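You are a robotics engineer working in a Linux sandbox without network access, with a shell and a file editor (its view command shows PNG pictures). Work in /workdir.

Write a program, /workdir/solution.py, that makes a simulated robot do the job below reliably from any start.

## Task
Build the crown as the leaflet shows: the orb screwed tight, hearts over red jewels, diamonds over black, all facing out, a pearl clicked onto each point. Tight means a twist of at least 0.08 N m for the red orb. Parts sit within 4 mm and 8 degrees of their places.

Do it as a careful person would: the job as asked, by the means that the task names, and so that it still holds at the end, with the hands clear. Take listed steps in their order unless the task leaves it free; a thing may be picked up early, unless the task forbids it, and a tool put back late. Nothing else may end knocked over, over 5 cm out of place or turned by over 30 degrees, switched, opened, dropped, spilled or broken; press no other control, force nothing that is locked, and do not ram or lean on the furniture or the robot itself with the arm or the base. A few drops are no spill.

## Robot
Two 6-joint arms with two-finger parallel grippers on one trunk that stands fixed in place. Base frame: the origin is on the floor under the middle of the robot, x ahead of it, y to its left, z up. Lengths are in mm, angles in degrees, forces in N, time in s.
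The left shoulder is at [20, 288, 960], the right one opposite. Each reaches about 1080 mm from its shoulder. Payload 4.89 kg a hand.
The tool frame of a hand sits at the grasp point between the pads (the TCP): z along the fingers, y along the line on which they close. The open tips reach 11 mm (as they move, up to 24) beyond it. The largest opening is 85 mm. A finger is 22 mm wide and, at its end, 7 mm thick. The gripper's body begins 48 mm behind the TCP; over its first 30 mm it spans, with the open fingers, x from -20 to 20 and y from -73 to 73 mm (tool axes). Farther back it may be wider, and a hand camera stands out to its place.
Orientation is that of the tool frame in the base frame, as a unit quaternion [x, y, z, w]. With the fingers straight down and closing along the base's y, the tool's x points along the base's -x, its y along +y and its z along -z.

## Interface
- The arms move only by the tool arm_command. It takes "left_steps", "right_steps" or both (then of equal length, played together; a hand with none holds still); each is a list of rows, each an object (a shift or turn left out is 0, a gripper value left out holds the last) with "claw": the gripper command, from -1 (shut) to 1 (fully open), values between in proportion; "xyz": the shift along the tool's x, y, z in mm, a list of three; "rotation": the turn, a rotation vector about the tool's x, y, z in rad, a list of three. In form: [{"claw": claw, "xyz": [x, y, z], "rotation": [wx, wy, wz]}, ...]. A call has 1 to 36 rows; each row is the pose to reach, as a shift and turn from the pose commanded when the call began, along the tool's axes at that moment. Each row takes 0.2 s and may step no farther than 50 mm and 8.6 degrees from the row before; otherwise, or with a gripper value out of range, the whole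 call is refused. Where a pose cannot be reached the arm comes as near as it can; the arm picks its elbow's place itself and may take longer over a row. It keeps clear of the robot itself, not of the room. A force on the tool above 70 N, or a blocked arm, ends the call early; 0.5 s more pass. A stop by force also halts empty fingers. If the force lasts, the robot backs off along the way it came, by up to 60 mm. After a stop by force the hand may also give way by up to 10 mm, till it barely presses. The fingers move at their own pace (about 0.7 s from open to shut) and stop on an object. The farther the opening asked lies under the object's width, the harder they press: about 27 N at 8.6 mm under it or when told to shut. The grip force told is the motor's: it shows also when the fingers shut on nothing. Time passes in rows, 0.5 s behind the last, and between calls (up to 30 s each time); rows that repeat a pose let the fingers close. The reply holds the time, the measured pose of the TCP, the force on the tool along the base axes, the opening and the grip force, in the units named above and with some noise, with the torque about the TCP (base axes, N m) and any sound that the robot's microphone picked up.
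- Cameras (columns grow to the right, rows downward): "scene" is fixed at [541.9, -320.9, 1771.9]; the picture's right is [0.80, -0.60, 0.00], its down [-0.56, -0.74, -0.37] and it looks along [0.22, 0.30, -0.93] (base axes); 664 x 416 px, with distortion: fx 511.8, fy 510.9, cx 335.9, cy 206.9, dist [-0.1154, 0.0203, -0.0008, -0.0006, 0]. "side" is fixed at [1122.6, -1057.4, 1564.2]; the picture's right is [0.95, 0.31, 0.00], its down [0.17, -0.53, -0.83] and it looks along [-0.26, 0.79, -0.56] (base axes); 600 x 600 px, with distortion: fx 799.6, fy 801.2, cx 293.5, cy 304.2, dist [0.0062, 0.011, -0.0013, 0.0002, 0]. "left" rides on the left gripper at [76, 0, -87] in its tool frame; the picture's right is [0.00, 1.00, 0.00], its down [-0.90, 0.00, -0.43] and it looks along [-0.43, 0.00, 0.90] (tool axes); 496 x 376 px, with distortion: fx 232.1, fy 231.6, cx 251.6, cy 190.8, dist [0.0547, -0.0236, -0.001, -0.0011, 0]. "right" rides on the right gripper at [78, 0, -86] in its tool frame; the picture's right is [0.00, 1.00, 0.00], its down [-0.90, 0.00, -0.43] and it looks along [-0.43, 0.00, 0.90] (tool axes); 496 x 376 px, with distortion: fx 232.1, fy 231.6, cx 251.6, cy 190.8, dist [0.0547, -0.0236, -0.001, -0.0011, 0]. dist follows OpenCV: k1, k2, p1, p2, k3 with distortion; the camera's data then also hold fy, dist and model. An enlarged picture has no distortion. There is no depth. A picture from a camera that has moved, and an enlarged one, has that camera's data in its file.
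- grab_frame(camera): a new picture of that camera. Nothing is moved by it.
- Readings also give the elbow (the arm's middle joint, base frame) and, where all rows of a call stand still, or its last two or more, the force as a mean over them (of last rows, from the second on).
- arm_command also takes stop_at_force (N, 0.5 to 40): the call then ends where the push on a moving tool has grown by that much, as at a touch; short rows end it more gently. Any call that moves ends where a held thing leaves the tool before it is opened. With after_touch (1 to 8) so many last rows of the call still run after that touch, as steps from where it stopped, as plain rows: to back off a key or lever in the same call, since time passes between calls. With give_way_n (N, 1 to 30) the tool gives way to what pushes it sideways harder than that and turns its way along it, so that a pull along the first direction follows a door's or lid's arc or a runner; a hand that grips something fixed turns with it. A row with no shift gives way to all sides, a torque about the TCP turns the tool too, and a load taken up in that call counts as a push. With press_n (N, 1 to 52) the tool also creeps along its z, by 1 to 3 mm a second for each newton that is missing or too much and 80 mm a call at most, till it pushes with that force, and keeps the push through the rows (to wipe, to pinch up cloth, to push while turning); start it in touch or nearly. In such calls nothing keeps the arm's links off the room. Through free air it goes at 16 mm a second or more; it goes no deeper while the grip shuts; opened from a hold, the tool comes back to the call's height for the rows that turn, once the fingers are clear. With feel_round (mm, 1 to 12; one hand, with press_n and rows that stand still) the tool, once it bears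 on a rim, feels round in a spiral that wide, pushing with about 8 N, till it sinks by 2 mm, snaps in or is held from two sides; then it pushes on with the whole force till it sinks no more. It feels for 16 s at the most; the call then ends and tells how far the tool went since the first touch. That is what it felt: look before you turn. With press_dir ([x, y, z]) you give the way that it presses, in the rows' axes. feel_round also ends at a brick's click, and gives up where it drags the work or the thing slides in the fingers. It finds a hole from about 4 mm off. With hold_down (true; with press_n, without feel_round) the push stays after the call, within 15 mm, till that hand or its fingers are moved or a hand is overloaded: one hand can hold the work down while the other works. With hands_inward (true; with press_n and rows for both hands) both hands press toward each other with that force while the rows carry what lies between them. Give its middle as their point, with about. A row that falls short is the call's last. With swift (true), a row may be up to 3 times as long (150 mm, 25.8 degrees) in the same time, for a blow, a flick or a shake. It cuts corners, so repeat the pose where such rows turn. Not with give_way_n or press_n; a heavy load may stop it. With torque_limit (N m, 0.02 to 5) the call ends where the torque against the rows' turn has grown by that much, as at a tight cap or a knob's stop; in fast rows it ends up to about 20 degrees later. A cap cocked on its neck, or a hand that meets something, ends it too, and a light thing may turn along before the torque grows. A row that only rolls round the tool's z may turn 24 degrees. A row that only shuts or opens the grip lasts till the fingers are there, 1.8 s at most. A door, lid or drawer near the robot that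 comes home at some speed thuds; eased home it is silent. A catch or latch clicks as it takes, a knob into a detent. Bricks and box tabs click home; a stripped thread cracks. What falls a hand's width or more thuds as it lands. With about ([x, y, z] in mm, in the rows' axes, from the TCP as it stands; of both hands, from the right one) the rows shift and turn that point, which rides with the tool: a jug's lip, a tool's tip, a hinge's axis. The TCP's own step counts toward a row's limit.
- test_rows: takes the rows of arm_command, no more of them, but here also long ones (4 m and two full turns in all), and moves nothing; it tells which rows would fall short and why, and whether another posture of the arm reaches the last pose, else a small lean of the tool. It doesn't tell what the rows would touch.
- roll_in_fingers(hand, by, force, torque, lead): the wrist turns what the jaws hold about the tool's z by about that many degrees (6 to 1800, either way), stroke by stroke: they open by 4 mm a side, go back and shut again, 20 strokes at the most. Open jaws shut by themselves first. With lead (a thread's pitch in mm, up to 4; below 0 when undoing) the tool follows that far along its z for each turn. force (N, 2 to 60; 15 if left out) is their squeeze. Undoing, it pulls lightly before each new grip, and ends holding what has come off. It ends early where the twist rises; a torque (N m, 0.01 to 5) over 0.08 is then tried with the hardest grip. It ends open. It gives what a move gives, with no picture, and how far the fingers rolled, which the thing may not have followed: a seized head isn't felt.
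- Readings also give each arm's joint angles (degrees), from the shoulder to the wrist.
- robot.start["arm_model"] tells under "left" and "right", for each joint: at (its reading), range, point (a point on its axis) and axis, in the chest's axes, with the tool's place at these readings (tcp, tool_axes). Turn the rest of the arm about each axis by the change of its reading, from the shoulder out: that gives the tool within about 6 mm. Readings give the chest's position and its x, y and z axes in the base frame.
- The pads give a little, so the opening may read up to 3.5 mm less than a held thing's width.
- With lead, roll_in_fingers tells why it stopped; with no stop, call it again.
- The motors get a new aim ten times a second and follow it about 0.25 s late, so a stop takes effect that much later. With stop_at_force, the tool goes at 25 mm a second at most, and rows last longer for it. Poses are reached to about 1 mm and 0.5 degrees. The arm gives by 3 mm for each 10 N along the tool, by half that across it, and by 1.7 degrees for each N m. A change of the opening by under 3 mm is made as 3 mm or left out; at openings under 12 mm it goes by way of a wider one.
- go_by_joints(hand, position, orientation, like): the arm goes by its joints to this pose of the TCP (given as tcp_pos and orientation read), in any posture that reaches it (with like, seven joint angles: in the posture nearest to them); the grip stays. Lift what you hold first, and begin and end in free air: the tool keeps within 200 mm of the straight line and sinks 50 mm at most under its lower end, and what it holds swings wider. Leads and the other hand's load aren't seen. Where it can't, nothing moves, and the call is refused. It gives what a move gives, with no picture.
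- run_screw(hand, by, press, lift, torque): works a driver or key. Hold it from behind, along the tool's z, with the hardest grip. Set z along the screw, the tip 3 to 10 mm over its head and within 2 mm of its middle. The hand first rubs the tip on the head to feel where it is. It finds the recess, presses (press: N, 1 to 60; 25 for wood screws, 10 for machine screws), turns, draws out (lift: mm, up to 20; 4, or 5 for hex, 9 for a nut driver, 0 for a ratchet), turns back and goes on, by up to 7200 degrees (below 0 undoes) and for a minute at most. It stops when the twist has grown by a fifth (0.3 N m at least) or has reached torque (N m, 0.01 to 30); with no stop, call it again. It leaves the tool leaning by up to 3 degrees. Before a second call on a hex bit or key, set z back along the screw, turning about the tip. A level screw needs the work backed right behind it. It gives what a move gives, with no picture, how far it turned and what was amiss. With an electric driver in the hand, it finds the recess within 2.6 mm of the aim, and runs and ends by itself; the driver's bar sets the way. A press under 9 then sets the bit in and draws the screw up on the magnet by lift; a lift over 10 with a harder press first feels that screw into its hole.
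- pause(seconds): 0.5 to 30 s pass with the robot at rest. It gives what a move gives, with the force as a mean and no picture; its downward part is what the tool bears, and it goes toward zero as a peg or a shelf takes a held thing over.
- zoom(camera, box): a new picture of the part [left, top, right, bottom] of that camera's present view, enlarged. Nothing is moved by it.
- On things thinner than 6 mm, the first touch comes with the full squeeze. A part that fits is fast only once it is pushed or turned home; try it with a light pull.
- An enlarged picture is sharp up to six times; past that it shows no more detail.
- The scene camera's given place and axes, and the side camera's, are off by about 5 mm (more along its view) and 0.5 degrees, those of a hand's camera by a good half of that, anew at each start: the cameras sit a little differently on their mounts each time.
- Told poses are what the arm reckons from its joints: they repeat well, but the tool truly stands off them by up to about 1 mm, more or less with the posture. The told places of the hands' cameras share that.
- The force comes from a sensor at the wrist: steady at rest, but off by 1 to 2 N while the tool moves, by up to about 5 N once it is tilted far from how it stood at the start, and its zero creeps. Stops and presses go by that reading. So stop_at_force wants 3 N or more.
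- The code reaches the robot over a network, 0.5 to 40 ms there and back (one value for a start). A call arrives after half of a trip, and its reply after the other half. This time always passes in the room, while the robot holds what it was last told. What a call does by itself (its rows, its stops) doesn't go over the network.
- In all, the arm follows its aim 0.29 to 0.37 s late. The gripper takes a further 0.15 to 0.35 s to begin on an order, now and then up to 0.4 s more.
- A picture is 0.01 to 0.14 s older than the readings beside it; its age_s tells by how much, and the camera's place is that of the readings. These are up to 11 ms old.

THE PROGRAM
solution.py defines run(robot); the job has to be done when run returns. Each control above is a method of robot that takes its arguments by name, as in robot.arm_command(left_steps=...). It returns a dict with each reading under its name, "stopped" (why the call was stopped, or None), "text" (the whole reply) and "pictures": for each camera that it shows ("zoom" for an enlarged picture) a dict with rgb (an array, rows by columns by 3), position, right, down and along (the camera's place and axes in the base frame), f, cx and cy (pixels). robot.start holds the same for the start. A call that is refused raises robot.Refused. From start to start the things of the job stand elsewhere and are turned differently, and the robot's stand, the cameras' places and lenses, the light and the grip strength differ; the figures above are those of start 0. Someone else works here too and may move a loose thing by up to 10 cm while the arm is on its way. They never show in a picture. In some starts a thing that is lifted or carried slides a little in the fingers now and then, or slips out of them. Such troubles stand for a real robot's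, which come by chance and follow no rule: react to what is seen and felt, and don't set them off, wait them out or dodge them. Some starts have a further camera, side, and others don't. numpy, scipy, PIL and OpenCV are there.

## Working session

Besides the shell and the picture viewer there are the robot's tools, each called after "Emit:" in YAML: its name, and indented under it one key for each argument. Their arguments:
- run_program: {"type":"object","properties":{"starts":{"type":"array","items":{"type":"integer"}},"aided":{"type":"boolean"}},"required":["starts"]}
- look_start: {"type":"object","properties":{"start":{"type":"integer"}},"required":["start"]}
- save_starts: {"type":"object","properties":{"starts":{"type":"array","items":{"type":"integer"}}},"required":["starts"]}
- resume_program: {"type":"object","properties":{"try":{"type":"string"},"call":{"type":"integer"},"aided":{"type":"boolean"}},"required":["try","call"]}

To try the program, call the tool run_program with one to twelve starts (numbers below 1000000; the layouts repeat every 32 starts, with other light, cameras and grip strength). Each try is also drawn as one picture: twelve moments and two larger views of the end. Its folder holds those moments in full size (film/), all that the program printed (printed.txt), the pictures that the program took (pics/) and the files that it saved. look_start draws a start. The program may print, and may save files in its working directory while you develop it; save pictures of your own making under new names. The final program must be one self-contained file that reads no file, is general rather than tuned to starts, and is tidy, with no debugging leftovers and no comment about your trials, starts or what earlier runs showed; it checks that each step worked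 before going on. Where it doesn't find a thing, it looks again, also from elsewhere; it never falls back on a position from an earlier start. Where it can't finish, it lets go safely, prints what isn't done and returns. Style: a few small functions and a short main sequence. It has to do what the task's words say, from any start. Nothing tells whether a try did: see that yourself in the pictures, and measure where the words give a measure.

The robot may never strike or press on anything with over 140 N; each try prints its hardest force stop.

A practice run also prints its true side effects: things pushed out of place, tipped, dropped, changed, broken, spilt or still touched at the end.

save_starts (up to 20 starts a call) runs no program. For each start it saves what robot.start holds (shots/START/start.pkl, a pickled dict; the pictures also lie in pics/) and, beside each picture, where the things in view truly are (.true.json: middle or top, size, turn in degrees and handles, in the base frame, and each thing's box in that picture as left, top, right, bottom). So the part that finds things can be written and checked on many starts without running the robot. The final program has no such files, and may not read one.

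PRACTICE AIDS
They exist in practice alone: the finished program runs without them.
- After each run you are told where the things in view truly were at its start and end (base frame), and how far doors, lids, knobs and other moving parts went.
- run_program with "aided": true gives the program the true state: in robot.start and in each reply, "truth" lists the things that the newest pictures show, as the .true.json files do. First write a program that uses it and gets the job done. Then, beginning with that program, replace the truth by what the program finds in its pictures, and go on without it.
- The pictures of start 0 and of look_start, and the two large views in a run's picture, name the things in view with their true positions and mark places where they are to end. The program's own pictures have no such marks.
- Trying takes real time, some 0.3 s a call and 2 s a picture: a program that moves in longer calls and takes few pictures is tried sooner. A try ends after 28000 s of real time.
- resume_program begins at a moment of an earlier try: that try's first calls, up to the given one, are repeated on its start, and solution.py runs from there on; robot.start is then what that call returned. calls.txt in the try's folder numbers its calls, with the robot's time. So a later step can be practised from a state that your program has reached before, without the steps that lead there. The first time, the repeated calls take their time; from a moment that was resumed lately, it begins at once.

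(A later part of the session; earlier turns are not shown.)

```bash
cd /workdir && cat src/g_bench.py src/h_plan.py
```

```text
class Bench:
    """The two hands, and what is known of the things on the table."""

    def __init__(self, robot):
        self.robot, self.hands = robot, [Hand(robot, "left"), Hand(robot, "right")]
        self.things, self.band, self.home, self.tight = [], None, None, False
        self.clutter, self.open_places, self.scene_error = np.zeros((1, 3)), np.zeros((0, 3)), np.zeros(3)
        self.earlier, self.counts = None, collections.Counter()  # of the last look at the table that missed nothing
        self.lost = {}  # for each kind, where a part was last known to be before it went out of sight

    def forget(self, thing):
        self.things.remove(thing)
        self.lost[thing.kind] = [np.array([*place(thing.pose)[:2], TABLE + 20])]

    def is_mounted(self, thing):
        faces_out = thing.local[:2, 0] @ thing.local[:2, 3] > 0
        return thing.rides_on(self.band) and (faces_out or thing.kind not in HEIGHT)

    def mounted(self, *kinds):
        return [thing for thing in self.things if thing.kind in kinds and self.is_mounted(thing)]

    def spare(self, *kinds):
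        return [thing for thing in self.things if thing.kind in kinds and not self.is_mounted(thing)]

    def held(self):
        return [hand.held for hand in self.hands if hand.held]

    def obstacles(self, *without):
        return np.vstack([self.clutter] + [thing.cloud() for thing in self.things
                                           if thing not in without and thing.parent not in self.hands])

    def go(self, hand, goal, opening=None):
        """Sends one hand to the goal, with the other out of its way."""
        self.hands[self.hands[0] is hand].park(self.obstacles())
        cloud, rolls = self.obstacles(), hand.held and hand.held.kind in RADIUS and len(self.open_places) > 20
        hand.travel(goal, cloud, opening, hand.low_route(goal, cloud, self.open_places) if rolls else None)

    def park(self):
        for hand in self.hands:
            hand.park(self.obstacles())

    def recover(self):
        """After a mishap: lifts the hands straight up, forgets a load that is gone, and doubts where things stand."""
        for hand in self.hands:
            if hand.held and hand.width < 2:
                self.forget(hand.held)
                hand.held = None
            with contextlib.suppress(Trouble, self.robot.Refused):
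                hand.move(within_reach(hand.side, raised(hand.aim, np.clip(1000 - hand.aim[2, 3], 0, 120))), step=15)
        if len(self.mounted(*HEIGHT)) < 6 and not self.held():
            for block in self.spare("block"):
                block.seen = False

    def note(self, picture):
        """Takes in the things that a picture of the table shows; returns them."""
        found = []
        for thing in spot_things(picture):
            if thing.kind in RADIUS and any(norm(np.subtract(*picture.project(np.array([thing.spot, place(other.pose)])))) < 8
                                            for other in self.things if other.kind == thing.kind and other.parent):
                continue
            gaps = {other: norm(other.spot - thing.spot)
                    for other in self.things if other.kind == thing.kind and not other.parent and other not in found}
            known = min(gaps, key=gaps.get, default=None)
            if known is None or gaps[known] > (8 if thing.kind in RADIUS else 150):
                self.things.append(thing)
                known = thing
            elif gaps[known] > 8:
                turn = wrap(azimuth(thing.pose[:3, 0]) - azimuth(known.pose[:3, 0]), 180) * (thing.kind == "block")
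                known.pose, known.seen = shift(*(thing.spot - known.spot)) @ known.pose @ yaw(turn), False
            known.spot = thing.spot
            found.append(known)
        return found

    def overview(self):
        """Takes in the scene camera's picture of the table, with the arms out of the way; returns it."""
        self.park()
        picture = Picture(self.robot.grab_frame(camera="scene")["pictures"]["scene"])
        picture.view = shift(*self.scene_error) @ picture.view
        found = self.note(picture)
        for thing in self.spare(*KIT):
            if thing not in found and not thing.parent:
                self.forget(thing)
        self.clutter, self.open_places = spot_clutter(picture, self.things)
        return picture

    def survey(self):
        """Looks over the table, then closely at whatever is new, has moved or is missing."""
        if self.band is None:
            self.meet_band()
        picture = self.overview()
        if not self.band.seen:
            self.inspect_band()
        for thing in self.spare("block") + self.mounted(*HEIGHT):
            if not thing.seen:
                (self.inspect_block if thing.kind == "block" else self.inspect_point)(thing)
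        counts = collections.Counter(thing.kind for thing in self.things) & collections.Counter(KIT)
        for kind in self.counts - counts:
            self.find_stray(kind, picture)
        if not self.counts - counts:
            self.earlier, self.counts = picture, counts

    def meet_band(self):
        """The first close look at the band also shows by how much the scene camera is off."""
        self.overview()
        for hand in self.hands:
            hand.calibrate()
        if not self.spare("band"):
            self.search("band")
        band = self.spare("band")[0]
        self.inspect_band(band)
        shown, share = fit(self.overview(), band.pose, MODELS["band"], (10, 10, 0.1, 0.1, 0.1, 0.1), tries=30)
        self.scene_error = (place(band.pose) - place(shown)) * [1, 1, 0] * (share > 0.2)
        self.band, self.home, self.things = band, place(levelled(band.pose)), [band]
        band.spot = band.spot + self.scene_error

    def find_stray(self, kind, picture):
        """Looks closely, from three sides, at the places where a missing part may have fallen."""
        spots = spot_changes(picture, self.earlier, kind, self.things)
        for spot in spots[:1] + self.lost.get(kind, []) + spots[1:]:
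            with contextlib.suppress(Trouble):
                pictures = []
                for heading in (100, -100, 0):
                    hand = self.view(spot, range(heading - 20, heading + 21, 20), 30)
                    pictures.append(hand.look(spot, 115))
                stray = match_colour(pictures, kind, spot, self.things)
                self.things.append(stray)
                self.clutter, self.open_places = spot_clutter(picture, self.things)
                if kind in RADIUS and stray.pose[2, 3] < TABLE + FOOT[kind] + 3:
                    with contextlib.suppress(Trouble):
                        find_ball(hand, stray)
                return

    def search(self, kind):
        """Looks for a thing that the scene camera does not show, with the hands' cameras."""
        for x, y in ((800, 0), (750, 250), (750, -250), (550, 0), (950, -150)):
            with contextlib.suppress(Trouble):
                hand = self.view(np.array([x, y, TABLE + 80]), range(-60, 61, 20), 10)
                self.note(Picture(self.robot.grab_frame(camera=hand.name)["pictures"][hand.name]))
            if self.spare(kind):
                return
        raise Trouble(f"no {kind} is to be seen")

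    def view(self, target, headings, slant):
        """Brings an empty hand's camera to look at the target, at some slant from the vertical."""
        cloud, options = self.obstacles(), []
        for hand, heading, extra in itertools.product(self.hands, headings, (0, 10)):
            tool = pointing(heading, slant + extra - 20)
            eye = target - 250 * pointing(heading, slant + extra)[:3, 2]
            tool = shift(*(eye - place(tool @ hand.mount))) @ tool
            if not hand.held and clearance(hand.side, tool, 85, cloud) > 20:
                value = min(ease(hand.side, tool), 100) - extra - 0.02 * norm(target - shoulder(hand.side))
                options.append((value, hand, tool))
        if not options:
            raise Trouble("there is no room to look from")
        _, hand, tool = max(options, key=lambda option: option[0])
        self.go(hand, within_reach(hand.side, tool), 85)
        return hand

    def inspect_band(self, band=None):
        band = band or self.band
        hand = self.view(carry(band.pose, [0, 0, RIM]), range(-45, 46, 15), 48)
        picture = find_band(hand, band, self.mounted("orb", *HEIGHT), 10)
        if not self.mounted(*HEIGHT):
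            read_jewels(picture, band)
        band.seen = True

    def inspect_block(self, block):
        heading = wrap(azimuth(block.pose[:3, 0]), 180)
        hand = self.view(carry(block.pose, [0, 0, 30]), [heading + turn for turn in (-35, 35, 145, 215)], 40)
        picture = hand.look(carry(block.pose, np.r_[SHAPES["block"][0], box([-BLOCK_PITCH, BLOCK_PITCH], [0], [112])]), 12)
        settle_on(picture, block, (5, 5, 0.2, 0.1, 0.1, 3), 0.2)
        block.pose = levelled(block.pose)
        self.things = [thing for thing in self.things if thing.parent is not block] + read_block(picture, block)
        block.seen = True

    def inspect_point(self, point):
        """Looks from elsewhere for a point that was let go in the band, and counts it as fallen if it does not show."""
        heading = azimuth(point.pose[:3, 0])
        hand = self.view(carry(point.pose, [0, 0, 30]), [heading + turn for turn in (-30, 0, 30, 150, 180, 210)], 45)
        try:
            find_point(hand, point, 0.36)
        except Trouble:
            self.forget(point)


# ---------------------------------------------------------------- choosing grips

OPENING = {"heart": 18.0, "diamond": 18.0, "orb": 48.0, "pearl": 32.0}
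ENTRY = {"heart": TAB, "diamond": TAB, "orb": STUD - WASHER, "pearl": PIN}  # how deep a part goes into or onto its seat
BACK = shift(z=-40)

Move = collections.namedtuple("Move", "value hand thing grip seat")


def point_grips(point):
    """The plate is pinched from aslant, beside the collar, with the camera above looking down along it."""
    for face, tilt in itertools.product((90, -90), (30, 40, 50) if point.kind == "heart" else (20, 25, 15)):
        sin, cos = np.sin(np.radians(tilt)), np.cos(np.radians(tilt))
        height = 31 if point.kind == "heart" else 9 + 11 * sin
        aside = max(0, (21 - (HEIGHT[point.kind] - 9 - height) * sin) / cos)
        tool = yaw(face) @ shift(aside, 0, height) @ pointing(0, -tilt) @ shift(z=-fingertip(4))
        yield abs(tilt - (30 if point.kind == "heart" else 20)) / 100, point.pose @ tool


def fallen_grips(point, to_mount):
    """A fallen point is pinched with a corner of the pads: by collar or tab, or to be mounted by the collar, tab to camera."""
    holds = list(itertools.product((collar(point.kind), (0, 0, -13)), (1, -1)))
    for (site, way), tilt in itertools.product(holds[:1] if to_mount else holds, (55, 45, 35, 20, 0, -20, -35, -45)):
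        margin = 5 / (abs(np.sin(np.radians(tilt))) + np.cos(np.radians(tilt)))
        offset = shift((11 - margin) * np.sign(tilt or -way * site[2]), 0, margin - fingertip(14))
        tool = shift(*carry(point.pose, site)) @ pointing(azimuth(way * point.pose[:3, 2]), -tilt) @ offset
        yield 0.2 * (site[2] > 0) + abs(abs(tilt) - 35) / 200 + 0.1 * (tilt < 0), tool


def steep_grips(point):
    """A point that stands askew is pinched by its faces, wherever its outline comes nearest to the hand."""
    corners = np.vstack(SHAPES[point.kind]) * [0, 1, 1]
    for turn, face in itertools.product(range(0, 360, 12), (90, -90)):
        tool = spin([turn, 0, 0]) @ yaw(face)
        tool = point.pose @ shift(*corners[(corners @ tool[:3, 2]).argmin()]) @ tool @ shift(z=17 - fingertip(4))
        if headroom(tool, 4) > 2:
            yield 1 - lean(tool) / 180, tool


def ball_grips(ball):
    """A ball is pinched square to its axis, best with the camera on the side of its foot; at a pinch, end to end."""
    size, asides = RADIUS[ball.kind], (0, 7, -7) if askew(ball) or ball.kind == "pearl" and lean(ball.pose) > 20 else (0,)
    for heading, tilt, aside in itertools.product(range(0, 360, 10), (15, 30, 38, 45, 0, -15, -30, -45, -55), asides):
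        tool = shift(*place(ball.pose)) @ pointing(heading, tilt) @ shift(aside, 0, 3 + size / 3 - fingertip(2 * size))
        x, y, z = ball.pose[:3, 2] @ tool[:3, :3]
        lift, hold = max(0, 1.5 - headroom(tool, 2 * size)), np.degrees(np.arctan2(-x, -z))
        if abs(y) < 0.3 and lift < (1.5 if aside else 4):
            yield abs(hold - 15) / 150 + 0.3 * (hold < -1) + abs(y) + abs(aside) / 10, raised(tool, lift)
        elif abs(y) > 0.985 and lift < 4 and not aside:
            yield 1, raised(tool, lift) @ shift(y=y * (size - FOOT[ball.kind] - 1) / 2)


def grips(thing, to_mount):
    if thing.kind in RADIUS:
        return ball_grips(thing)
    if askew(thing):
        return () if to_mount else steep_grips(thing)
    return fallen_grips(thing, to_mount) if fallen(thing) else point_grips(thing)


def opening_for(thing):
    return 24.0 if thing.kind in HEIGHT and not thing.parent else OPENING[thing.kind]


def rating(hand, tool, opening, cloud):
    """How much room the hand has to come to this pose and to leave it: 1 is plenty, below 0 too little."""
    room = min((ease(hand.side, tool, tool @ BACK, raised(tool, 35)) - 1) / 12, (lean(tool) - 123) / 2, 1)
    for pose in (tool, tool @ BACK):
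        if room > 0:
            room = min(room, (clearance(hand.side, pose, opening, cloud) - 2) / 8)
    return room


def free_seats(bench, kind):
    """The places on the crown that still want a part of this kind; a ball may sit there at any turn."""
    band = bench.band
    if kind in HEIGHT:
        seats = [Thing(kind, slot_pose(band.pose, index), band) for index in range(kind == "diamond", 6, 2)]
    elif kind == "orb":
        seats = [Thing(kind, band.pose @ shift(z=WASHER + FOOT[kind]), band)]
    else:
        seats = [Thing(kind, point.pose @ shift(z=HEIGHT[point.kind] - PIN + FOOT[kind]), point)
                 for point in bench.mounted("diamond") + bench.mounted("heart")]
    seats = [seat for seat in seats if all(norm(place(seat.pose) - place(part.pose)) > 20 for part in bench.mounted(kind))]
    return [Thing(kind, seat.pose @ yaw(turn), seat.parent) for seat in seats
            for turn in (range(0, 360, 20) if kind in RADIUS else [0])]


def in_sight(hand, tool, seat, cloud):
    """How clear a view the camera has, past the cloud and the pearl, of the pin that it is meant for; scaled as the ratings."""
    ray = np.linspace(place(raised(tool, PIN + 14) @ hand.mount), carry(seat.pose, [0, 0, -FOOT["pearl"]]), 21)
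    past_pearl = norm(ray - place(raised(seat.pose, PIN + 14)), axis=1).min() - RADIUS["pearl"] - 1
    return min(past_pearl, *[norm(cloud - spot, axis=1).min() - 5 for spot in ray[:16]]) / 5


def best_seat(hand, thing, grip, seats, cloud):
    """The seat that leaves a hand with this grip most room, and its rating; for a pearl, the nearest with plenty."""
    def rank(seat):
        return 2 * (thing.kind == "pearl") * norm(place(seat.pose) - place(thing.pose)) - ease(hand.side, seat.pose @ grip)

    best = (0, None)
    for seat in sorted(seats, key=rank):
        room = rating(hand, raised(seat.pose @ grip, 6 * fallen(seat)), opening_for(seat), cloud) if best[0] < 1 else 0
        if room > best[0] and seat.kind == "pearl" and seat.parent:
            room = min(room, in_sight(hand, seat.pose @ grip, seat, cloud))
        best = max(best, (room, seat), key=lambda pair: pair[0])
    return best


def best_move(bench, things, seats):
    """The best way to take one of the things to one of the seats, or None."""
    picks, best = [], None
    for thing in things:
        cloud = bench.obstacles(thing)
        if thing.parent in bench.hands:
            picks.append((1, 0, thing.parent, thing, inv(thing.local), cloud))
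            continue
        for hand, (cost, tool) in itertools.product(bench.hands, grips(thing, seats[0].parent is not None)):
            cost += 0.001 * norm(place(tool) - shoulder(hand.side)) + 0.001 * abs(posture(hand.side, tool)[1])
            room = rating(hand, raised(tool, 6 * fallen(thing)), opening_for(thing), cloud)
            picks.append((room, cost, hand, thing, inv(thing.pose) @ tool, cloud))
    for room, cost, hand, thing, grip, cloud in sorted(picks, key=lambda pick: pick[1] - pick[0]):
        if room > 0 and (best is None or room - cost > best.value + 0.1):
            seat_room, seat = best_seat(hand, thing, grip, seats, cloud)
            if seat and (best is None or min(room, seat_room) - cost > best.value):
                best = Move(min(room, seat_room) - cost, hand, thing, grip, seat)
    return best


def awkward_ball(bench):
    """A ball that rests on something, or a pearl that no hand could reach once all points stand on the band; or None."""
    crown = [seat.cloud() for kind in HEIGHT for seat in free_seats(bench, kind)]
    for ball in bench.spare(*RADIUS):
        if askew(ball):
            return ball
        if crown and ball.kind == "pearl":
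            cloud = np.vstack([bench.obstacles(ball, *bench.spare(*HEIGHT))] + crown)
            if not any(rating(hand, tool, OPENING["pearl"], cloud) > 0.2
                       for _, tool in ball_grips(ball) for hand in bench.hands):
                return ball
    return None


def arc(tool, middle, turn, slide=(0, 0, 0)):
    """Rows that take the tool clockwise round the vertical through the middle, which may slide meanwhile."""
    return [shift(*(middle + np.multiply(part, slide))) @ yaw(-part * turn) @ inv(shift(*middle)) @ tool
            for part in np.linspace(0, 1, int((turn + 2 * norm(slide)) / 8) + 2)]


def orb_grip(bench, turn, slide):
    """An empty hand and its grip, in the orb's frame, from which it can move the mounted orb that far; or None."""
    orb, options = bench.mounted("orb")[0], []
    middle, cloud = place(orb.pose), bench.obstacles(orb)
    for hand, tilt, heading in itertools.product(bench.hands, (0, 12, 24, 36), range(0, 360, 10)):
        tool = shift(*middle) @ pointing(heading, tilt) @ shift(z=-15)
        way = arc(tool, middle, turn, slide)
        room = 0 if hand.held else min(ease(hand.side, *way[::3], way[-1]) / 12, 1)
        if room > 0 and posture(hand.side, tool)[1] - turn > -ROLL_LIMIT:
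            room = min(room, rating(hand, tool, 42, cloud), rating(hand, way[-1], 42, bench.clutter))
            if room > 0:
                options.append((room - tilt / 100, hand, inv(shift(*middle)) @ tool))
    return max(options, key=lambda option: option[0])[1:] if options else None
```

```bash
cd /workdir && cat src/i_steps.py
```

```text
# ---------------------------------------------------------------- the steps

def check_hold(bench, hand):
    thing = hand.held
    if hand.width < 2:
        hand.held = None
        bench.forget(thing)
        raise Trouble(f"the {thing.kind} is not in the fingers")


def take(bench, move):
    """Picks the thing up, unless a close look shows it standing otherwise than the move supposed."""
    hand, thing, expected, is_point = move.hand, move.thing, move.thing.pose, move.thing.kind in HEIGHT
    bench.go(hand, within_reach(hand.side, raised(expected @ move.grip @ BACK, 25 * is_point)), opening_for(thing))
    if not askew(thing):
        (find_point if is_point else find_ball)(hand, thing)
    if norm(place(thing.pose) - place(expected)) > 12 or lean(inv(expected) @ thing.pose) > 10:
        return False
    tool = thing.pose @ move.grip if is_point else shift(*(place(thing.pose) - place(expected))) @ expected @ move.grip
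    if fallen(thing):
        hand.move(raised(tool, 12))
        hand.move(raised(tool, -3), step=3, stop_at_force=5)
        blocked, tool = hand.pose[2, 3] > tool[2, 3] + 5.5, hand.pose
    else:
        hand.move(tool @ BACK)
        blocked = hand.move(tool, step=8, stop_at_force=8)
    if blocked:
        hand.move(tool @ BACK)
        raise Trouble(f"the fingers meet something on their way to the {thing.kind}")
    hand.grip(0)
    hand.held, thing.parent, thing.local = thing, hand, inv(tool if is_point else hand.pose) @ thing.pose
    check_hold(bench, hand)
    hand.move(raised(tool, 35), step=12)
    if is_point:
        hand.move(within_reach(hand.side, raised(tool, 70)), step=20)
    check_hold(bench, hand)
    return True


def release(hand, parent):
    thing, hand.held = hand.held, None
    thing.attach(parent)
    hand.grip(max(OPENING[thing.kind], hand.width + 7))
    hand.move(hand.aim @ BACK, step=15)


def open_spots(bench, near):
    """Some open places on the table, those first that suit both arms and lie near the given place."""
    return sorted(bench.open_places, key=lambda spot: max(norm(spot - shoulder(side)) for side in (1, -1))
                  + 0.3 * norm(spot - near))[:40:5]


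def lay_down(bench, hand, tool):
    """Lowers the held thing toward this pose of the tool till it touches, and lets go."""
    bench.go(hand, raised(tool, 25))
    check_hold(bench, hand)
    hand.move(raised(tool, -1.5), step=4, stop_at_force=4)
    release(hand, None)


def put_aside(bench, hand):
    """Lays the held thing on an open place, whichever way up it is; a point aslant, so that it does not stay on edge."""
    tool = pointing(0, 0) @ spin([25 * hand.side * (hand.held.kind in HEIGHT), 0, 0])
    load = carry(tool @ hand.held.local, CLOUDS[hand.held.kind])
    tool = shift(*-load.mean(0)[:2], max(-load[:, 2].min(), -TABLE - headroom(tool, hand.width + 7))) @ tool
    for spot in open_spots(bench, place(hand.pose)):
        if rating(hand, shift(*spot) @ raised(tool, 6), OPENING[hand.held.kind], bench.obstacles()) > 0:
            return lay_down(bench, hand, shift(*spot) @ tool)
    raise Trouble(f"there is no room to put the {hand.held.kind} down")


def rests(kind):
    """The ways to leave a part on the table that make it easier to pick up, the best first."""
    if kind in HEIGHT:
        return [[shift(z=3) @ flat(heading) @ shift(z=-30) for heading in headings]
                for headings in ((180, 160, 200), (135, 225), (90, 270), (45, 315, 0))]
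    return [[shift(z=FOOT[kind]) @ yaw(turn) for turn in range(0, 360, 20)],
            [shift(z=RADIUS[kind]) @ yaw(turn) @ pitch(LYING[kind]) @ yaw(roll)
             for turn in (150, 180, 210) for roll in (0, -15, 15)]]


def rearrange(bench, thing):
    """Moves a loose part to an open place, turned as well as the hand can manage; tells whether there was a way."""
    plans = itertools.product(rests(thing.kind), open_spots(bench, place(thing.pose))) if not askew(thing) else ()
    for poses, spot in plans:
        if move := best_move(bench, [thing], [Thing(thing.kind, shift(*spot) @ pose) for pose in poses]):
            if move.hand.held or take(bench, move):
                lay_down(bench, move.hand, move.seat.pose @ inv(thing.local))
            return True
    move = best_move(bench, [thing], [thing])
    if move and (move.hand.held or take(bench, move)):
        put_aside(bench, move.hand)
    return move is not None


def drag(bench, point):
    """Draws a point that no fingers can get round toward open space, under the shut fingertips; tells whether it could."""
    cloud, middle, options = bench.obstacles(point), carry(point.pose, [2, 0, 15]), []
    others, body = cKDTree(cloud), point.cloud()[::3]
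    slide = max((45 * yaw(heading)[:3, 0] for heading in range(0, 360, 15)),
                key=lambda slide: sum(np.minimum(others.query(body + part * slide)[0], 25).mean() for part in (0.2, 0.5, 1)))
    for hand, heading, tilt in itertools.product(bench.hands, range(0, 360, 30), (0, 20, -20)):
        tool = shift(*middle) @ pointing(heading, tilt) @ shift(z=-fingertip(0))
        room = min(rating(hand, shift(*(part * slide)) @ raised(tool, 4), 0, cloud) for part in (0, 0.5, 1))
        options.append((room - abs(tilt) / 100, hand, tool))
    room, hand, tool = max(options, key=lambda option: option[0])
    if room > 0:
        bench.go(hand, within_reach(hand.side, raised(tool, 50)), 0)
        hand.move(raised(tool, 12))
        hand.move(raised(tool, -8), step=3, stop_at_force=4)
        hand.move(shift(*slide) @ raised(hand.pose, -1.5), step=5, stop_at_force=12)
        point.pose = shift(*slide) @ point.pose
        hand.move(within_reach(hand.side, raised(hand.pose, 50)))
    return room > 0


def grip_orb(bench, turns, slide=(0, 0, 0)):
    """Puts open fingers round the mounted orb, for the first of these turns that a hand can make in one stroke."""
    orb = bench.mounted("orb")[0]
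    for turn in turns:
        if hold := orb_grip(bench, turn, slide):
            hand, grip = hold
            bench.go(hand, shift(*place(orb.pose)) @ grip @ BACK, 42)
            find_band(hand, bench.band, bench.mounted("orb", *HEIGHT), 3)
            hand.move(shift(*place(orb.pose)) @ grip, step=12)
            return turn, hand, hand.aim, place(orb.pose)
    raise Trouble("the orb cannot be reached for turning")


def move_crown(bench, turns, slide=(0, 0, 0)):
    """Moves the crown over the table by its orb; it is only ever turned the way that tightens the orb."""
    band, (turn, hand, tool, middle) = bench.band, grip_orb(bench, turns, slide)
    hand.grip(0)
    band.seen = False
    hand.follow(arc(tool, middle, turn, slide))
    band.pose, band.spot = shift(*slide) @ band.pose @ yaw(-turn), band.spot + slide
    hand.grip(42)
    hand.move(hand.aim @ BACK)
    bench.inspect_band()


def value_with(bench, band_pose, parts, seats):
    """The value that the best move would have if the band stood at this pose."""
    start, bench.band.pose = bench.band.pose, band_pose
    move = best_move(bench, parts, seats)
    bench.band.pose = start
    return move.value if move else -np.inf


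def turn_crown(bench, parts, seats, least):
    """Turns the crown till a move of one of the parts has at least this value; tells whether there was such a turn."""
    values = {}
    for turn in range(15, 360, 15) if bench.tight and parts else ():
        if (value := value_with(bench, bench.band.pose @ yaw(-turn), parts, seats)) > least:
            values[turn] = value - turn / 300
        elif values:
            break
    if values:
        move_crown(bench, range(max(values, key=values.get), 0, -15))
    return bool(values)


def make_room(bench, parts):
    """Slides the crown a little away from a part that it hems in; tells whether that was of use."""
    band, options = bench.band, []
    others = bench.obstacles(*[thing for thing in bench.things if thing.rides_on(band)])
    for heading in range(0, 360, 30) if bench.tight else ():
        goal = bench.home + 42 * yaw(heading)[:3, 0]
        if norm(others[:, :2] - goal[:2], axis=1).min() > 95:
            slide = goal - place(band.pose)
            options += [(value_with(bench, shift(*slide) @ band.pose @ yaw(-turn), [part], [part]), turn, slide)
                        for part in parts for turn in (0, 30, 60)]
    value, turn, slide = max(options, key=lambda option: option[0], default=(-np.inf, 0, 0))
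    if value > -np.inf:
        move_crown(bench, [turn], slide)
    return value > -np.inf


def screw_orb(bench):
    """Turns the orb down, pressing the band onto the table meanwhile, till it resists well over 0.08 N m."""
    turn, hand, tool, middle = grip_orb(bench, (300, 240, 180, 130, 90, 60))
    bench.band.seen, stiff = False, False
    for _ in range(2000 // turn):
        hand.grip(0)
        if abs(hand.width - 29) > 3:
            bench.forget(*bench.mounted("orb"))
            hand.grip(42)
            break
        if stiff:
            idle = hand.torque[2]
            for angle in range(4, 50, 4):
                hand.follow([raised(arc(tool, middle, angle)[-1], -5)] * 2)
                bench.tight = hand.torque[2] - idle > 0.2
                if bench.tight:
                    break
            stiff = False
        else:
            stiff = hand.follow([raised(pose, -3) for pose in arc(tool, middle, turn)], torque_limit=0.2)
        hand.grip(42)
        if bench.tight:
            break
        hand.move(tool)
    hand.move(raised(hand.aim, 5) @ BACK, step=15)
    if not bench.tight:
        raise Trouble("the orb does not get tight")


def line_up(bench, hand, seat):
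    """Holds the part over its seat, by what the hand's camera shows of both; returns the tool's pose at the seat.

    Returns None if part or seat is so far from where it was thought to be that the move must be planned anew.
    """
    thing = hand.held
    planned, aside = seat.pose @ inv(thing.local), shift(25 if thing.kind in HEIGHT and not hangs(thing) else 0)
    bench.go(hand, within_reach(hand.side, raised(seat.pose @ aside @ inv(thing.local), ENTRY[thing.kind] + 14)))
    check_hold(bench, hand)
    find_held(hand)
    if thing.kind == "pearl":
        find_pin(hand, seat.parent)
    else:
        find_band(hand, bench.band, bench.mounted("orb", *HEIGHT) + [thing], 2)
    tool = seat.pose @ inv(thing.local)
    if differs(tool, planned, 7, 6):
        return None
    hand.move(raised(tool, ENTRY[thing.kind] + 4), step=20)
    return tool


def probe(hand, tool, seat):
    """Dabs a hanging point at and round its slot, too lightly to swing it; returns the tool's pose where the tab went in."""
    for x, y in ((0, 0), (2, 0), (-2, 0), (0, 2), (0, -2), (4, 0), (-4, 0)):
        aim = shift(*(seat.pose[:3, :2] @ (x, y))) @ tool
        hand.move(raised(aim, TAB + 4), step=6)
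        if not hand.move(raised(aim, TAB - 6), step=2, stop_at_force=4):
            return aim
    return None


def lower(hand, tool, seat):
    """Lowers the held part into or onto its seat, feeling for the way where it stalls; tells whether it is home."""
    thing, hand.clicked = hand.held, False
    stalled = tool[2, 3] + {"orb": 7, "pearl": 3}.get(thing.kind, 4)
    if hangs(thing) and (tool := probe(hand, tool, seat)) is None:
        return False
    hand.move(raised(tool, -2), step=3, stop_at_force=12)
    if hand.pose[2, 3] > stalled and not hangs(thing):
        hand.feel(9)
    home = hand.pose[2, 3] < stalled and hand.width > 2
    if thing.kind == "pearl":
        return hand.clicked or home and click(hand, shift(*(place(hand.pose) - place(tool))[:2]) @ tool)
    return home


def click(hand, tool):
    """Pushes a pearl down on its pin till it clicks, unless it is driven sideways or slides up the pads."""
    idle = hand.force
    for depth in range(7, 29, 3):
        if hand.clicked or norm((hand.force - idle) * [3, 3, 1]) > 30 or hand.pose[2, 3] < tool[2, 3] - 11:
            break
        hand.follow([raised(tool, -depth)] * 2)
    hand.move(raised(hand.pose, 1), step=6)
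    return hand.clicked


def put_on(bench, hand, seat):
    """Brings the held part home and lets go of it; tells whether that has worked."""
    thing, tool, had_fallen = hand.held, line_up(bench, hand, seat), hangs(hand.held)
    if tool is None:
        return False
    if not lower(hand, tool, seat):
        check_hold(bench, hand)
        hand.move(raised(hand.pose, tool[2, 3] - hand.pose[2, 3] + ENTRY[thing.kind] + 18), step=8)
        if thing.kind == "pearl":
            put_aside(bench, hand)
        return False
    release(hand, seat.parent)
    thing.pose = seat.pose
    if thing.kind in HEIGHT:
        picture = find_point(hand, thing, 0.36)
        if had_fallen and shows_back(picture, thing.pose):
            thing.pose = thing.pose @ yaw(180)
    return True


def add_part(bench, parts, choosy):
    """Puts one of the parts on the crown, or does what has to come before that; tells whether there was a way."""
    for _ in range(8):
        parts, seats = bench.held() or parts, free_seats(bench, parts[0].kind)
        ready = [part for part in parts if part.parent or part.kind in HEIGHT or lean(part.pose) < 20]
        move = best_move(bench, ready, seats)
        poor = move is None or choosy and move.value < -0.35
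        if poor and turn_crown(bench, ready, seats, move.value + 0.3 if move else -9):
            return True
        if move is None:
            loose = [part for part in parts if part.parent is None]
            return (any(rearrange(bench, part) for part in bench.held() or loose)
                    or any(drag(bench, part) for part in loose if fallen(part)) or make_room(bench, loose))
        if not move.hand.held:
            take(bench, move)
        elif put_on(bench, move.hand, move.seat):
            return True
    return False


def jobs_left(bench):
    """What remains to be done, in the leaflet's order."""
    missing = {kind: [kind] * (count - len(bench.mounted(kind))) for kind, count in KIT.items()}
    return missing["orb"] + ["screw"] * (not bench.tight) + missing["heart"] + missing["diamond"] + missing["pearl"]


def do_next_step(bench, tries):
    bench.survey()
    job = jobs_left(bench)[0]
    for thing in bench.held():
        if thing.kind != job or tries % 4 == 3:
            return put_aside(bench, thing.parent)
    if tries < 4 and not bench.held() and (ball := awkward_ball(bench)) and rearrange(bench, ball):
        return
    if job == "screw":
        return screw_orb(bench)
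    if not bench.spare(job):
        bench.search(job)
    astray = [part for part in bench.spare(job) if job in HEIGHT and part.parent in (None, bench.band)]
    if not any(add_part(bench, parts, choosy=tries < 2) for parts in (astray, bench.spare(job)) if parts):
        raise Trouble(f"no {job} can be brought to the crown")


def clear_away(bench):
    """Puts down whatever a hand still holds, and takes the arms back."""
    for hand in bench.hands:
        with contextlib.suppress(Trouble, bench.robot.Refused):
            if hand.held:
                put_aside(bench, hand)
            hand.park(bench.obstacles())


def run(robot):
    bench, tries, fewest = Bench(robot), 0, np.inf
    while (jobs := jobs_left(bench)) and tries < 12:
        tries, fewest = (0, len(jobs)) if len(jobs) < fewest else (tries + 1, fewest)
        try:
            do_next_step(bench, tries)
        except (Trouble, robot.Refused) as trouble:
            print("Trouble:", trouble)
            bench.recover()
    clear_away(bench)
    print("Not done: " + ", ".join(jobs) if jobs else "The crown is built.")
```

```bash
cd /workdir && cat x_roll.py harness.py t_r.py state.py lg.py ed.py; ls runs | tail -30
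```

```text
def run(robot):
    robot = Spy(robot); bench = Bench(robot); bench.survey()
    cases = [(h, v, k) for k in ('pearl', 'orb') for h in (35, 140) for v in (0, 25, 45)] * 2
    cases = cases[int(robot.start['pictures']['scene']['rgb'].sum()) % 2::2] if False else cases[:12]
    for h, v, k in cases:
      for _ in range(3):
        try:
            bench.survey(); parts = [p for p in bench.spare(k) if not p.parent]
            spot = max([s for s in bench.open_places if s[0] < 1000 and abs(s[1]) < 520], key=lambda s: min(norm(bench.obstacles()[:, :2] - s[:2], axis=1).min(), 110) - 0.01 * s[0] + 0.3 * min(40, -(ConvexHull(bench.open_places[:, :2]).equations @ [*s[:2], 1]).max()))
            side = 1 if spot[1] > 0 else -1
            moves = [m for p in parts if (m := best_move(bench, [p], [p]))]
            m = max(moves, key=lambda m: m.value + 2 * (m.hand.side == side))
            if not take(bench, m): continue
            hand = m.hand; tool = pointing(0, 25); tool = shift(*(spot + [0, 0, h + RADIUS[k]] - place(tool @ hand.held.local))) @ tool
            way = np.array([-0.5, 0.87 * -side, 0]) * 0 + [0, -side, 0]
            bench.go(hand, shift(*(-way * v * 3)) @ tool)
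            w = hand.width
            rows = [{"xyz": (hand.aim[:3, :3].T @ (way * v * min(i + 1, 4))).tolist(), **({"claw": (w + 10) / 42.5 - 1} if i >= 0 else {})} for i in range(5)]
            hand.read(robot.arm_command(**{hand.name + "_steps": rows})); hand.aim = hand.pose
            robot.pause(seconds=3); bench.forget(hand.held); hand.held = None; hand.move(raised(hand.aim, 60)); bench.park()
            before = [t['centre'] for t in DEV['last'] if k in t['name']]
            robot.grab_frame(camera='scene')
            new = [t['centre'] for t in DEV['truth'] if k in t['name'] and all(norm(np.subtract(t['centre'], b)) > 4 for b in before)]
            _print('DROP', k, 'h', h, 'v', 5 * v, 'at', spot[:2], 'ends', [(np.subtract(c, spot) * [1, -side, 1]).round().tolist() for c in new])
            break
        except (Trouble, robot.Refused, ValueError) as e:
            _print('T', str(e)[:50]); bench.recover()


# ======== DEV HARNESS
import pickle, time, traceback, base64, zlib
np.set_printoptions(linewidth=220, suppress=True, precision=1)
DEV = dict(n=0, calls=0, t=0.0, truth=[], last={}, pic=None)
NAMES = {'band': 'crown band', 'pearl': 'pearl', 'orb': 'red orb', 'block': 'slotted block', 'heart': 'tall heart point', 'diamond': 'short diamond point'}
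MID = {'band': 36.5, 'block': 13.5, 'heart': 32.25, 'diamond': 21.25, 'orb': -4.4, 'pearl': -1}
_print = print
def log(*a): _print('[%d %.0f]' % (DEV['calls'], DEV['t']), *a, file=open('log.txt', 'a'), flush=True)
def print(*a): log('PRINT', *a); _print(*a)
class Spy:
    def __init__(s, robot): s._r = robot; s.start = robot.start; s.Refused = robot.Refused
    def __getattr__(s, name):
        def call(**kw):
            r = getattr(s._r, name)(**kw); DEV['calls'] += 1; DEV['t'] = r.get('t', DEV['t'])
            if r.get('pictures'):
                DEV['truth'] = r.get('truth') or []; DEV['pic'] = list(r['pictures'].values())[0]
                if kw.get('camera') == 'scene':
                    pickle.dump((DEV['pic'], DEV['truth']), open('scene%03d.pkl' % DEV['calls'], 'wb'))
                    now = [t for t in DEV['truth']]
                    if DEV['last']:
                        log('  changed:', [(t['name'][-11:], [int(v) for v in t['centre']], int(t['yaw']), t['tilt']) for t in now if not any(o['name'] == t['name'] and norm(np.subtract(o['centre'], t['centre'])) < 4 and abs(wrap(o['yaw'] - t['yaw'])) < 8 for o in DEV['last'])])
                    DEV['last'] = now
            extra = [l for l in r['text'].split('\n') if l.startswith(('heard', 'stopped')) or 'out of reach' in l]
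            if extra: log('  !', [e[:130] for e in extra])
            return r
        return call
def versus(kind, pose):
    if kind not in NAMES: return ''
    c = carry(pose, [0, 0, MID[kind]]); T = [t for t in DEV['truth'] if t['name'] == NAMES[kind]]
    if not T: return 'no truth'
    t = min(T, key=lambda t: norm(t['centre'] - c)); a = azimuth(pose[:3, 0])
    dy = {'band': wrap(a - t['yaw'] - 30, 120), 'block': wrap(a - t['yaw'] + 90, 180), 'heart': wrap(a - t['yaw'] + 90), 'diamond': wrap(a - t['yaw'] + 90)}.get(kind, 0)
    return 'err %s dyaw %.1f lean %.1f/%d' % (c - t['centre'], dy, lean(pose), t['tilt'])
_fit = fit
def fit(picture, pose, model, spread, pivot=(0, 0, 0), tries=8):
    t0 = time.process_time(); out, share = _fit(picture, pose, model, spread, pivot, tries)
    if DEV.get('quiet') is not None:
        DEV['quiet'].append(share); return out, share
    full = next((k for k, m in MODELS.items() if m is model), 'part'); kind = full.split()[-1]
    if traceback.extract_stack()[-2].name in ('find_ball', '<listcomp>', '<dictcomp>', '<genexpr>', 'read_block'): return out, share
    DEV['n'] += 1
    stack = [f.name for f in traceback.extract_stack()[:-1] if f.name.startswith(('find_', 'inspect_', 'calib', 'read_'))]
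    d = inv(pose @ shift(*pivot)) @ out @ shift(*pivot)
    name = 'fit%03d_%s_%s' % (DEV['n'], stack[-1] if stack else '', kind)
    pickle.dump(dict(data=DEV['pic'], view=picture.view, pose=pose, out=out, kind=full, spread=spread, pivot=pivot, tries=tries, truth=DEV['truth'], share=share, hidden=picture.hidden), open(name + '.pkl', 'wb'))
    log('   ', name, 'q %.2f' % share, 'd', place(d), rotvec(d), versus(kind, out), '%.1fs' % (time.process_time() - t0))
    return out, share
def traced(name, show=lambda *a, **k: '', after=lambda r, *a, **k: None):
    f = globals()[name]
    def g(*a, **k):
        log(name, show(*a, **k)); t0 = time.process_time(); r = f(*a, **k); x = after(r, *a, **k)
        if x is not None: log('  ->', x, '%.1fs' % (time.process_time() - t0))
        return r
    globals()[name] = g
def tellmove(m):
    if not m: return 'none'
    P, Q = m.thing.pose @ m.grip, m.seat.pose @ m.grip
    return '%.2f %s %s at %s tilt %.0f roll %.0f -> %s tilt %.0f roll %.0f' % (m.value, m.hand.name, m.thing.kind, place(m.thing.pose), 180 - lean(P), posture(m.hand.side, P)[1], place(m.seat.pose), 180 - lean(Q), posture(m.hand.side, Q)[1])
traced('take', lambda b, m: tellmove(m), lambda r, b, m: (r, m.hand.width))
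traced('put_on', lambda b, h, s: '%s %s' % (s.kind, place(s.pose)), lambda r, *a: r)
for _n in ('turn_crown', 'make_room', 'drag', 'screw_orb', 'rearrange', 'lay_down', 'put_aside'): traced(_n)
traced('spot_changes', lambda p, e, k, t: k, lambda r, *a: [p[:2].tolist() for p in r])
_match = match_colour
def match_colour(pictures, kind, spot, things):
    DEV['n'] += 1; n = 'fit%03d_match_%s' % (DEV['n'], kind); out = None; t0 = time.process_time()
    d = dict(pics=[{**vars(p), 'rgb': p.rgb.round().astype(np.uint8), 'hidden': p.hidden.copy()} for p in pictures], kind=kind, spot=spot, things=[(t.kind, t.pose) for t in things], truth=DEV['truth'])
    try: out = _match(pictures, kind, spot, things); return out
    finally:
        d['out'] = out and out.pose; pickle.dump(d, open(n + '.pkl', 'wb')); log('   ', n, spot[:2], out and (place(out.pose), round(out.pose[2, 0], 2), versus(kind, out.pose)), '%.1fs' % (time.process_time() - t0))
traced('read_block', after=lambda r, *a: [(t.kind, round(azimuth(t.pose[:3, 0]))) for t in r])
def logged(name):
    f = globals()[name]
    def g(hand, thing, *more):
        DEV['n'] += 1; DEV['quiet'] = []; d = dict(pose=thing.pose, kind=('whole ' if thing.kind in HEIGHT else '') + thing.kind, hand=hand.pose, width=hand.width, mount=hand.mount, share=0)
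        try: return f(hand, thing, *more)
        finally:
            d.update(out=thing.pose, data=DEV['pic'], view=hand.lens.view, truth=DEV['truth'], share=max(DEV['quiet'][thing.kind in RADIUS:], default=0), shares=DEV['quiet']); DEV['quiet'] = None; n = 'fit%03d_%s_%s' % (DEV['n'], name, thing.kind)
            pickle.dump(d, open(n + '.pkl', 'wb')); log('   ', n, 'q %.2f' % d['share'], versus(thing.kind, thing.pose))
    globals()[name] = g
logged('find_ball')
_follow = Hand.follow
def follow(self, poses, opening=None, **limits):
    r = _follow(self, poses, opening, **limits)
    if limits or len(poses) == 2 and poses[0] is poses[1]:
        log('    touch' if limits else '    step', r, 'off', place(self.pose) - place(poses[-1]), 'F', self.force, 'Tz', self.torque[2], 'w', self.width)
    return r
Hand.follow = follow
_feel = Hand.feel
def feel(self, force):
    z = self.pose[2, 3]; _feel(self, force); log('    FEEL dz %.1f' % (self.pose[2, 3] - z), 'F', self.force, 'w', self.width)
Hand.feel = feel
def held_logged(name):
    f = globals()[name]
    def g(hand):
        thing = hand.held; DEV['n'] += 1; DEV['quiet'] = []; d = dict(pose=thing.pose, kind={'find_held_point': 'held ', 'find_hanging_point': 'whole '}.get(name, '') + thing.kind, hand=hand.pose, width=hand.width, mount=hand.mount)
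        try: return f(hand)
        finally:
            d.update(out=thing.pose, data=DEV['pic'], view=hand.lens.view, truth=DEV['truth'], share=max(DEV['quiet'], default=0)); n = 'fit%03d_%s_%s' % (DEV['n'], name, thing.kind); s = inv(d['pose']) @ thing.pose
            pickle.dump(d, open(n + '.pkl', 'wb')); log('   ', n, 'q %.2f' % d['share'], 'd', place(s), rotvec(s), versus(thing.kind, thing.pose), 'SLIDE' if differs(s, np.eye(4), 5, 6) else ''); DEV['quiet'] = None
    globals()[name] = g
held_logged('find_held_point'); held_logged('find_held_ball'); held_logged('find_hanging_point')
_survey = Bench.survey
def snapshot(self):
    r = self.robot; self.robot = None
    for h in self.hands: h.robot = None; h.lens.rgb = np.zeros(h.lens.rgb.shape, np.uint8)
    state = dict(bench={k: v for k, v in vars(self).items() if k not in ('hands', 'things', 'band', 'earlier')}, earlier=self.earlier and {**vars(self.earlier), 'rgb': self.earlier.rgb.round().astype(np.uint8)}, band=self.things.index(self.band) if self.band else None,
                 hands=[{k: v for k, v in vars(h).items() if k not in ('held', 'lens')} for h in self.hands], lens=[vars(h.lens) for h in self.hands],
                 things=[{**vars(t), 'parent': None if t.parent is None else (self.things + self.hands).index(t.parent)} for t in self.things])
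    self.robot = r
    for h in self.hands: h.robot = r
    return zlib.compress(pickle.dumps(state))
def restore(robot, blob):
    s = pickle.loads(zlib.decompress(blob)); b = Bench.__new__(Bench); vars(b).update(s['bench']); b.robot = robot
    b.hands = [Hand.__new__(Hand) for _ in range(2)]; b.things = [Thing.__new__(Thing) for _ in s['things']]
    for h, v, l in zip(b.hands, s['hands'], s['lens']):
        vars(h).update(v); h.robot = robot; h.held = None; h.lens = Picture.__new__(Picture); vars(h.lens).update(l)
    for t, v in zip(b.things, s['things']):
        vars(t).update(v); t.parent = None if v['parent'] is None else (b.things + b.hands)[v['parent']]
        if t.parent in b.hands: t.parent.held = t
    b.earlier = None; b.lost = getattr(b, 'lost', {})
    if not hasattr(b, "home") and s["band"] is not None: b.home = place(b.things[s['band']].pose)
    if s.get('earlier'): b.earlier = Picture.__new__(Picture); vars(b.earlier).update(s['earlier']); b.earlier.rgb = b.earlier.rgb.astype(np.float32)
    b.band = None if s['band'] is None else b.things[s['band']]
    return b
def survey(self):
    open('state%03d.bin' % DEV['calls'], 'wb').write(snapshot(self))
    log('== survey; left:', ' '.join(j[0] for j in jobs_left(self)))
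    _survey(self)
    log('  spare', [(t.kind[0], *place(t.pose)[:2].astype(int).tolist()) for t in self.spare('orb', 'pearl')], len(self.clutter))
Bench.survey = survey
_run = run
def run(robot):
    global Bench
    robot = Spy(robot)
    if RESUMES:
        RESUME = RESUMES[min(RESUMES, key=lambda t: abs(t - robot.start['t']))]
        DEV['calls'] = RESUME[0]; b = restore(robot, base64.b64decode(RESUME[1])); Bench = lambda r: b
        Hand.calibrate = lambda s: None
    _run(robot)
    robot.grab_frame(camera='scene')
from state import *
import dev
ways=[]
def fol(self,poses,opening=None,**k): ways.append(poses); self.pose=self.aim=poses[-1]
dev.Hand.follow=fol
def expo(b,hand,way,start):
    g=relief(b.obstacles(),15); P=np.array([place(p@hand.held.local) for p in [start]+way]); ds=norm(np.diff(P,axis=0),axis=1); M=(P[1:]+P[:-1])/2
    crown=norm(M[:,:2]-place(b.band.pose)[:2],axis=1)<105; over=(g(M)>TABLE+25)&~crown
    return np.array([len(way),ds.sum(),ds@crown,ds@over,ds@(M[:,2]-TABLE)/ds.sum(),M[:,2].max()-TABLE]),P
S=[];ims=[]
for d in sorted(glob.glob(sys.argv[1])):
    log=open(d+'/log.txt').read(); calls=[int(c) for c in re.findall(r'^\[(\d+) \d+\] == survey; left: p',log,re.M)][:6]; im=None
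    for c in calls[:6]:
        b=state(d[5:],c); parts=[p for p in b.spare('pearl') if not p.parent and lean(p.pose)<20]
        if not parts or b.held(): continue
        m=best_move(b,parts,free_seats(b,'pearl'))
        if not m: continue
        h,t=m.hand,m.thing; start=raised(t.pose@m.grip,35); h.pose=h.aim=start; h.width=17.6; t.parent=h; t.local=inv(m.grip); h.held=t
        goal=within_reach(h.side,raised(m.seat.pose@m.grip,PIN+14)); r=[]
        for new in (0,1):
            h.pose=h.aim=start; t0=time.time(); h.travel(goal,b.obstacles(),None,h.low_route(goal,b.obstacles(),b.open_places) if new else None); r.append(expo(b,h,ways[-1],start))
        S.append(np.r_[r[0][0],r[1][0],time.time()-t0])
        if im is None: im=plot(b,ext=400,sc=.52); mid=place(b.band.pose)
        for k,col in ((0,(120,120,120)),(1,None)):
            px=((np.c_[mid[1]-r[k][1][:,1],mid[0]-r[k][1][:,0]]+400)*.52).astype(int)
            for a,e,z in zip(px,px[1:],r[k][1][1:,2]-TABLE): cv2.line(im,tuple(a),tuple(e),col or (int(np.clip((z-50)*2.5,0,255)),int(np.clip(450-z*2.2,0,255)),255*int(z<70)),1+k)
    ims.append(im)
S=np.array(S); print('rows len crown over meanz maxz\n',S.mean(0)[:6].round(),'\n',S.mean(0)[6:].round(1),len(S),S.max(0).round())
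ims+=[ims[0]*0]*(-len(ims)%3); cv2.imwrite('v/a.png',np.vstack([np.hstack(ims[i:i+3]) for i in range(0,len(ims),3)])[...,::-1])
from dev import *
import zlib,re
src=open('/workdir/harness.py').read()
exec(src[src.index('def restore'):src.index('def survey')])
def state(run,call=None):
    fs=sorted(glob.glob('/workdir/runs/%s*/state*.bin'%run)); f=fs[-1] if call is None else [x for x in fs if int(re.findall(r'(\d+)\.bin',x)[0])>=call][0]
    return restore(None,open(f,'rb').read())
def plot(b,extra=(),f='/workdir/v/a.png',mid=None,ext=300,sc=1.5):
    mid=place(b.band.pose) if mid is None else mid; n=int(2*ext*sc); im=np.zeros((n,n,3),np.uint8)
    def put(c,col):
        for p in c[np.argsort(c[:,2])]:
            cv2.circle(im,(int((mid[1]-p[1]+ext)*sc),int((mid[0]-p[0]+ext)*sc)),1,tuple(int(v*np.clip(.35+(p[2]-740)/120,0,1)) for v in col),-1)
    put(b.clutter,(255,80,80)); put(b.open_places,(0,160,0))
    for t in b.things: put(t.cloud(),(255,255,0) if t.kind in HEIGHT else (255,255,255))
    for c in extra: put(c,(0,255,255))
    return im
import sys,glob,re
f=glob.glob('/workdir/runs/%s*/log.txt'%sys.argv[1])[0]; a,b=(list(map(int,sys.argv[2:4]))+[0,9999][len(sys.argv[2:4]):]); L=open(f).read().split('\n'); out=[]
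for i,l in enumerate(L):
    if not l: continue
    n=int(l[1:].split()[0])
    if not a<=n<=b: continue
    if 'find_band' in l and 'find_band' in L[i+1]: continue
    if 'changed: []' in l or 'read_block' in l and 'fit' in l or '  spare' in l and '-v' not in sys.argv or 'force on the tool changed' in l or 'ball_part' in l: continue
    l=re.sub(r' +',' ',l).replace('[ ','[').replace('find_','').replace('. ',' ').replace('.]',']'); l=re.sub(r' \d+\.\ds$','',l); l=re.sub(r'^\[(\d+) \d+\]',r'\1',l).replace('fit','')
    print(l[:190])
import re,glob
def path(f): return glob.glob('/workdir/src/%s_*.py'%f)[0] if len(f)==1 else f
def sub(f,a,b,n=1):
    f=path(f); s=open(f).read()
    if s.count(a)==0 or n==1 and s.count(a)>1: print('!! SKIPPED (%d found):'%s.count(a),a[:70]); return
    open(f,'w').write(s.replace(a,b))
def fn(f,name,new):
    f=path(f); s=open(f).read()
    m=re.search(r'^( *)def %s\(.*\n(?:(?:\1 +.*|)\n)*'%name,s,re.M)
    if not m: print('!! NO FUNCTION',name); open('/workdir/lost_%s.txt'%name,'w').write(new); return
    old=m.group(0); tail=old[len(old.rstrip('\n')):]
    open(f,'w').write(s[:m.start()]+(new.strip('\n')+tail if new.strip() else '')+s[m.end():])
032_start1027
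032_start1028
032_start1029
032_start1030
032_start1031
032_start1032
032_start1033
032_start1034
032_start1035
033_start1024
033_start1025
033_start1026
033_start1029
033_start1033
033_start1035
034_start1036
034_start1037
034_start1038
034_start1039
034_start1040
034_start1041
034_start1042
034_start1043
034_start1044
034_start1045
034_start1046
034_start1047
035_start1031
035_start1035
035_start1046
```

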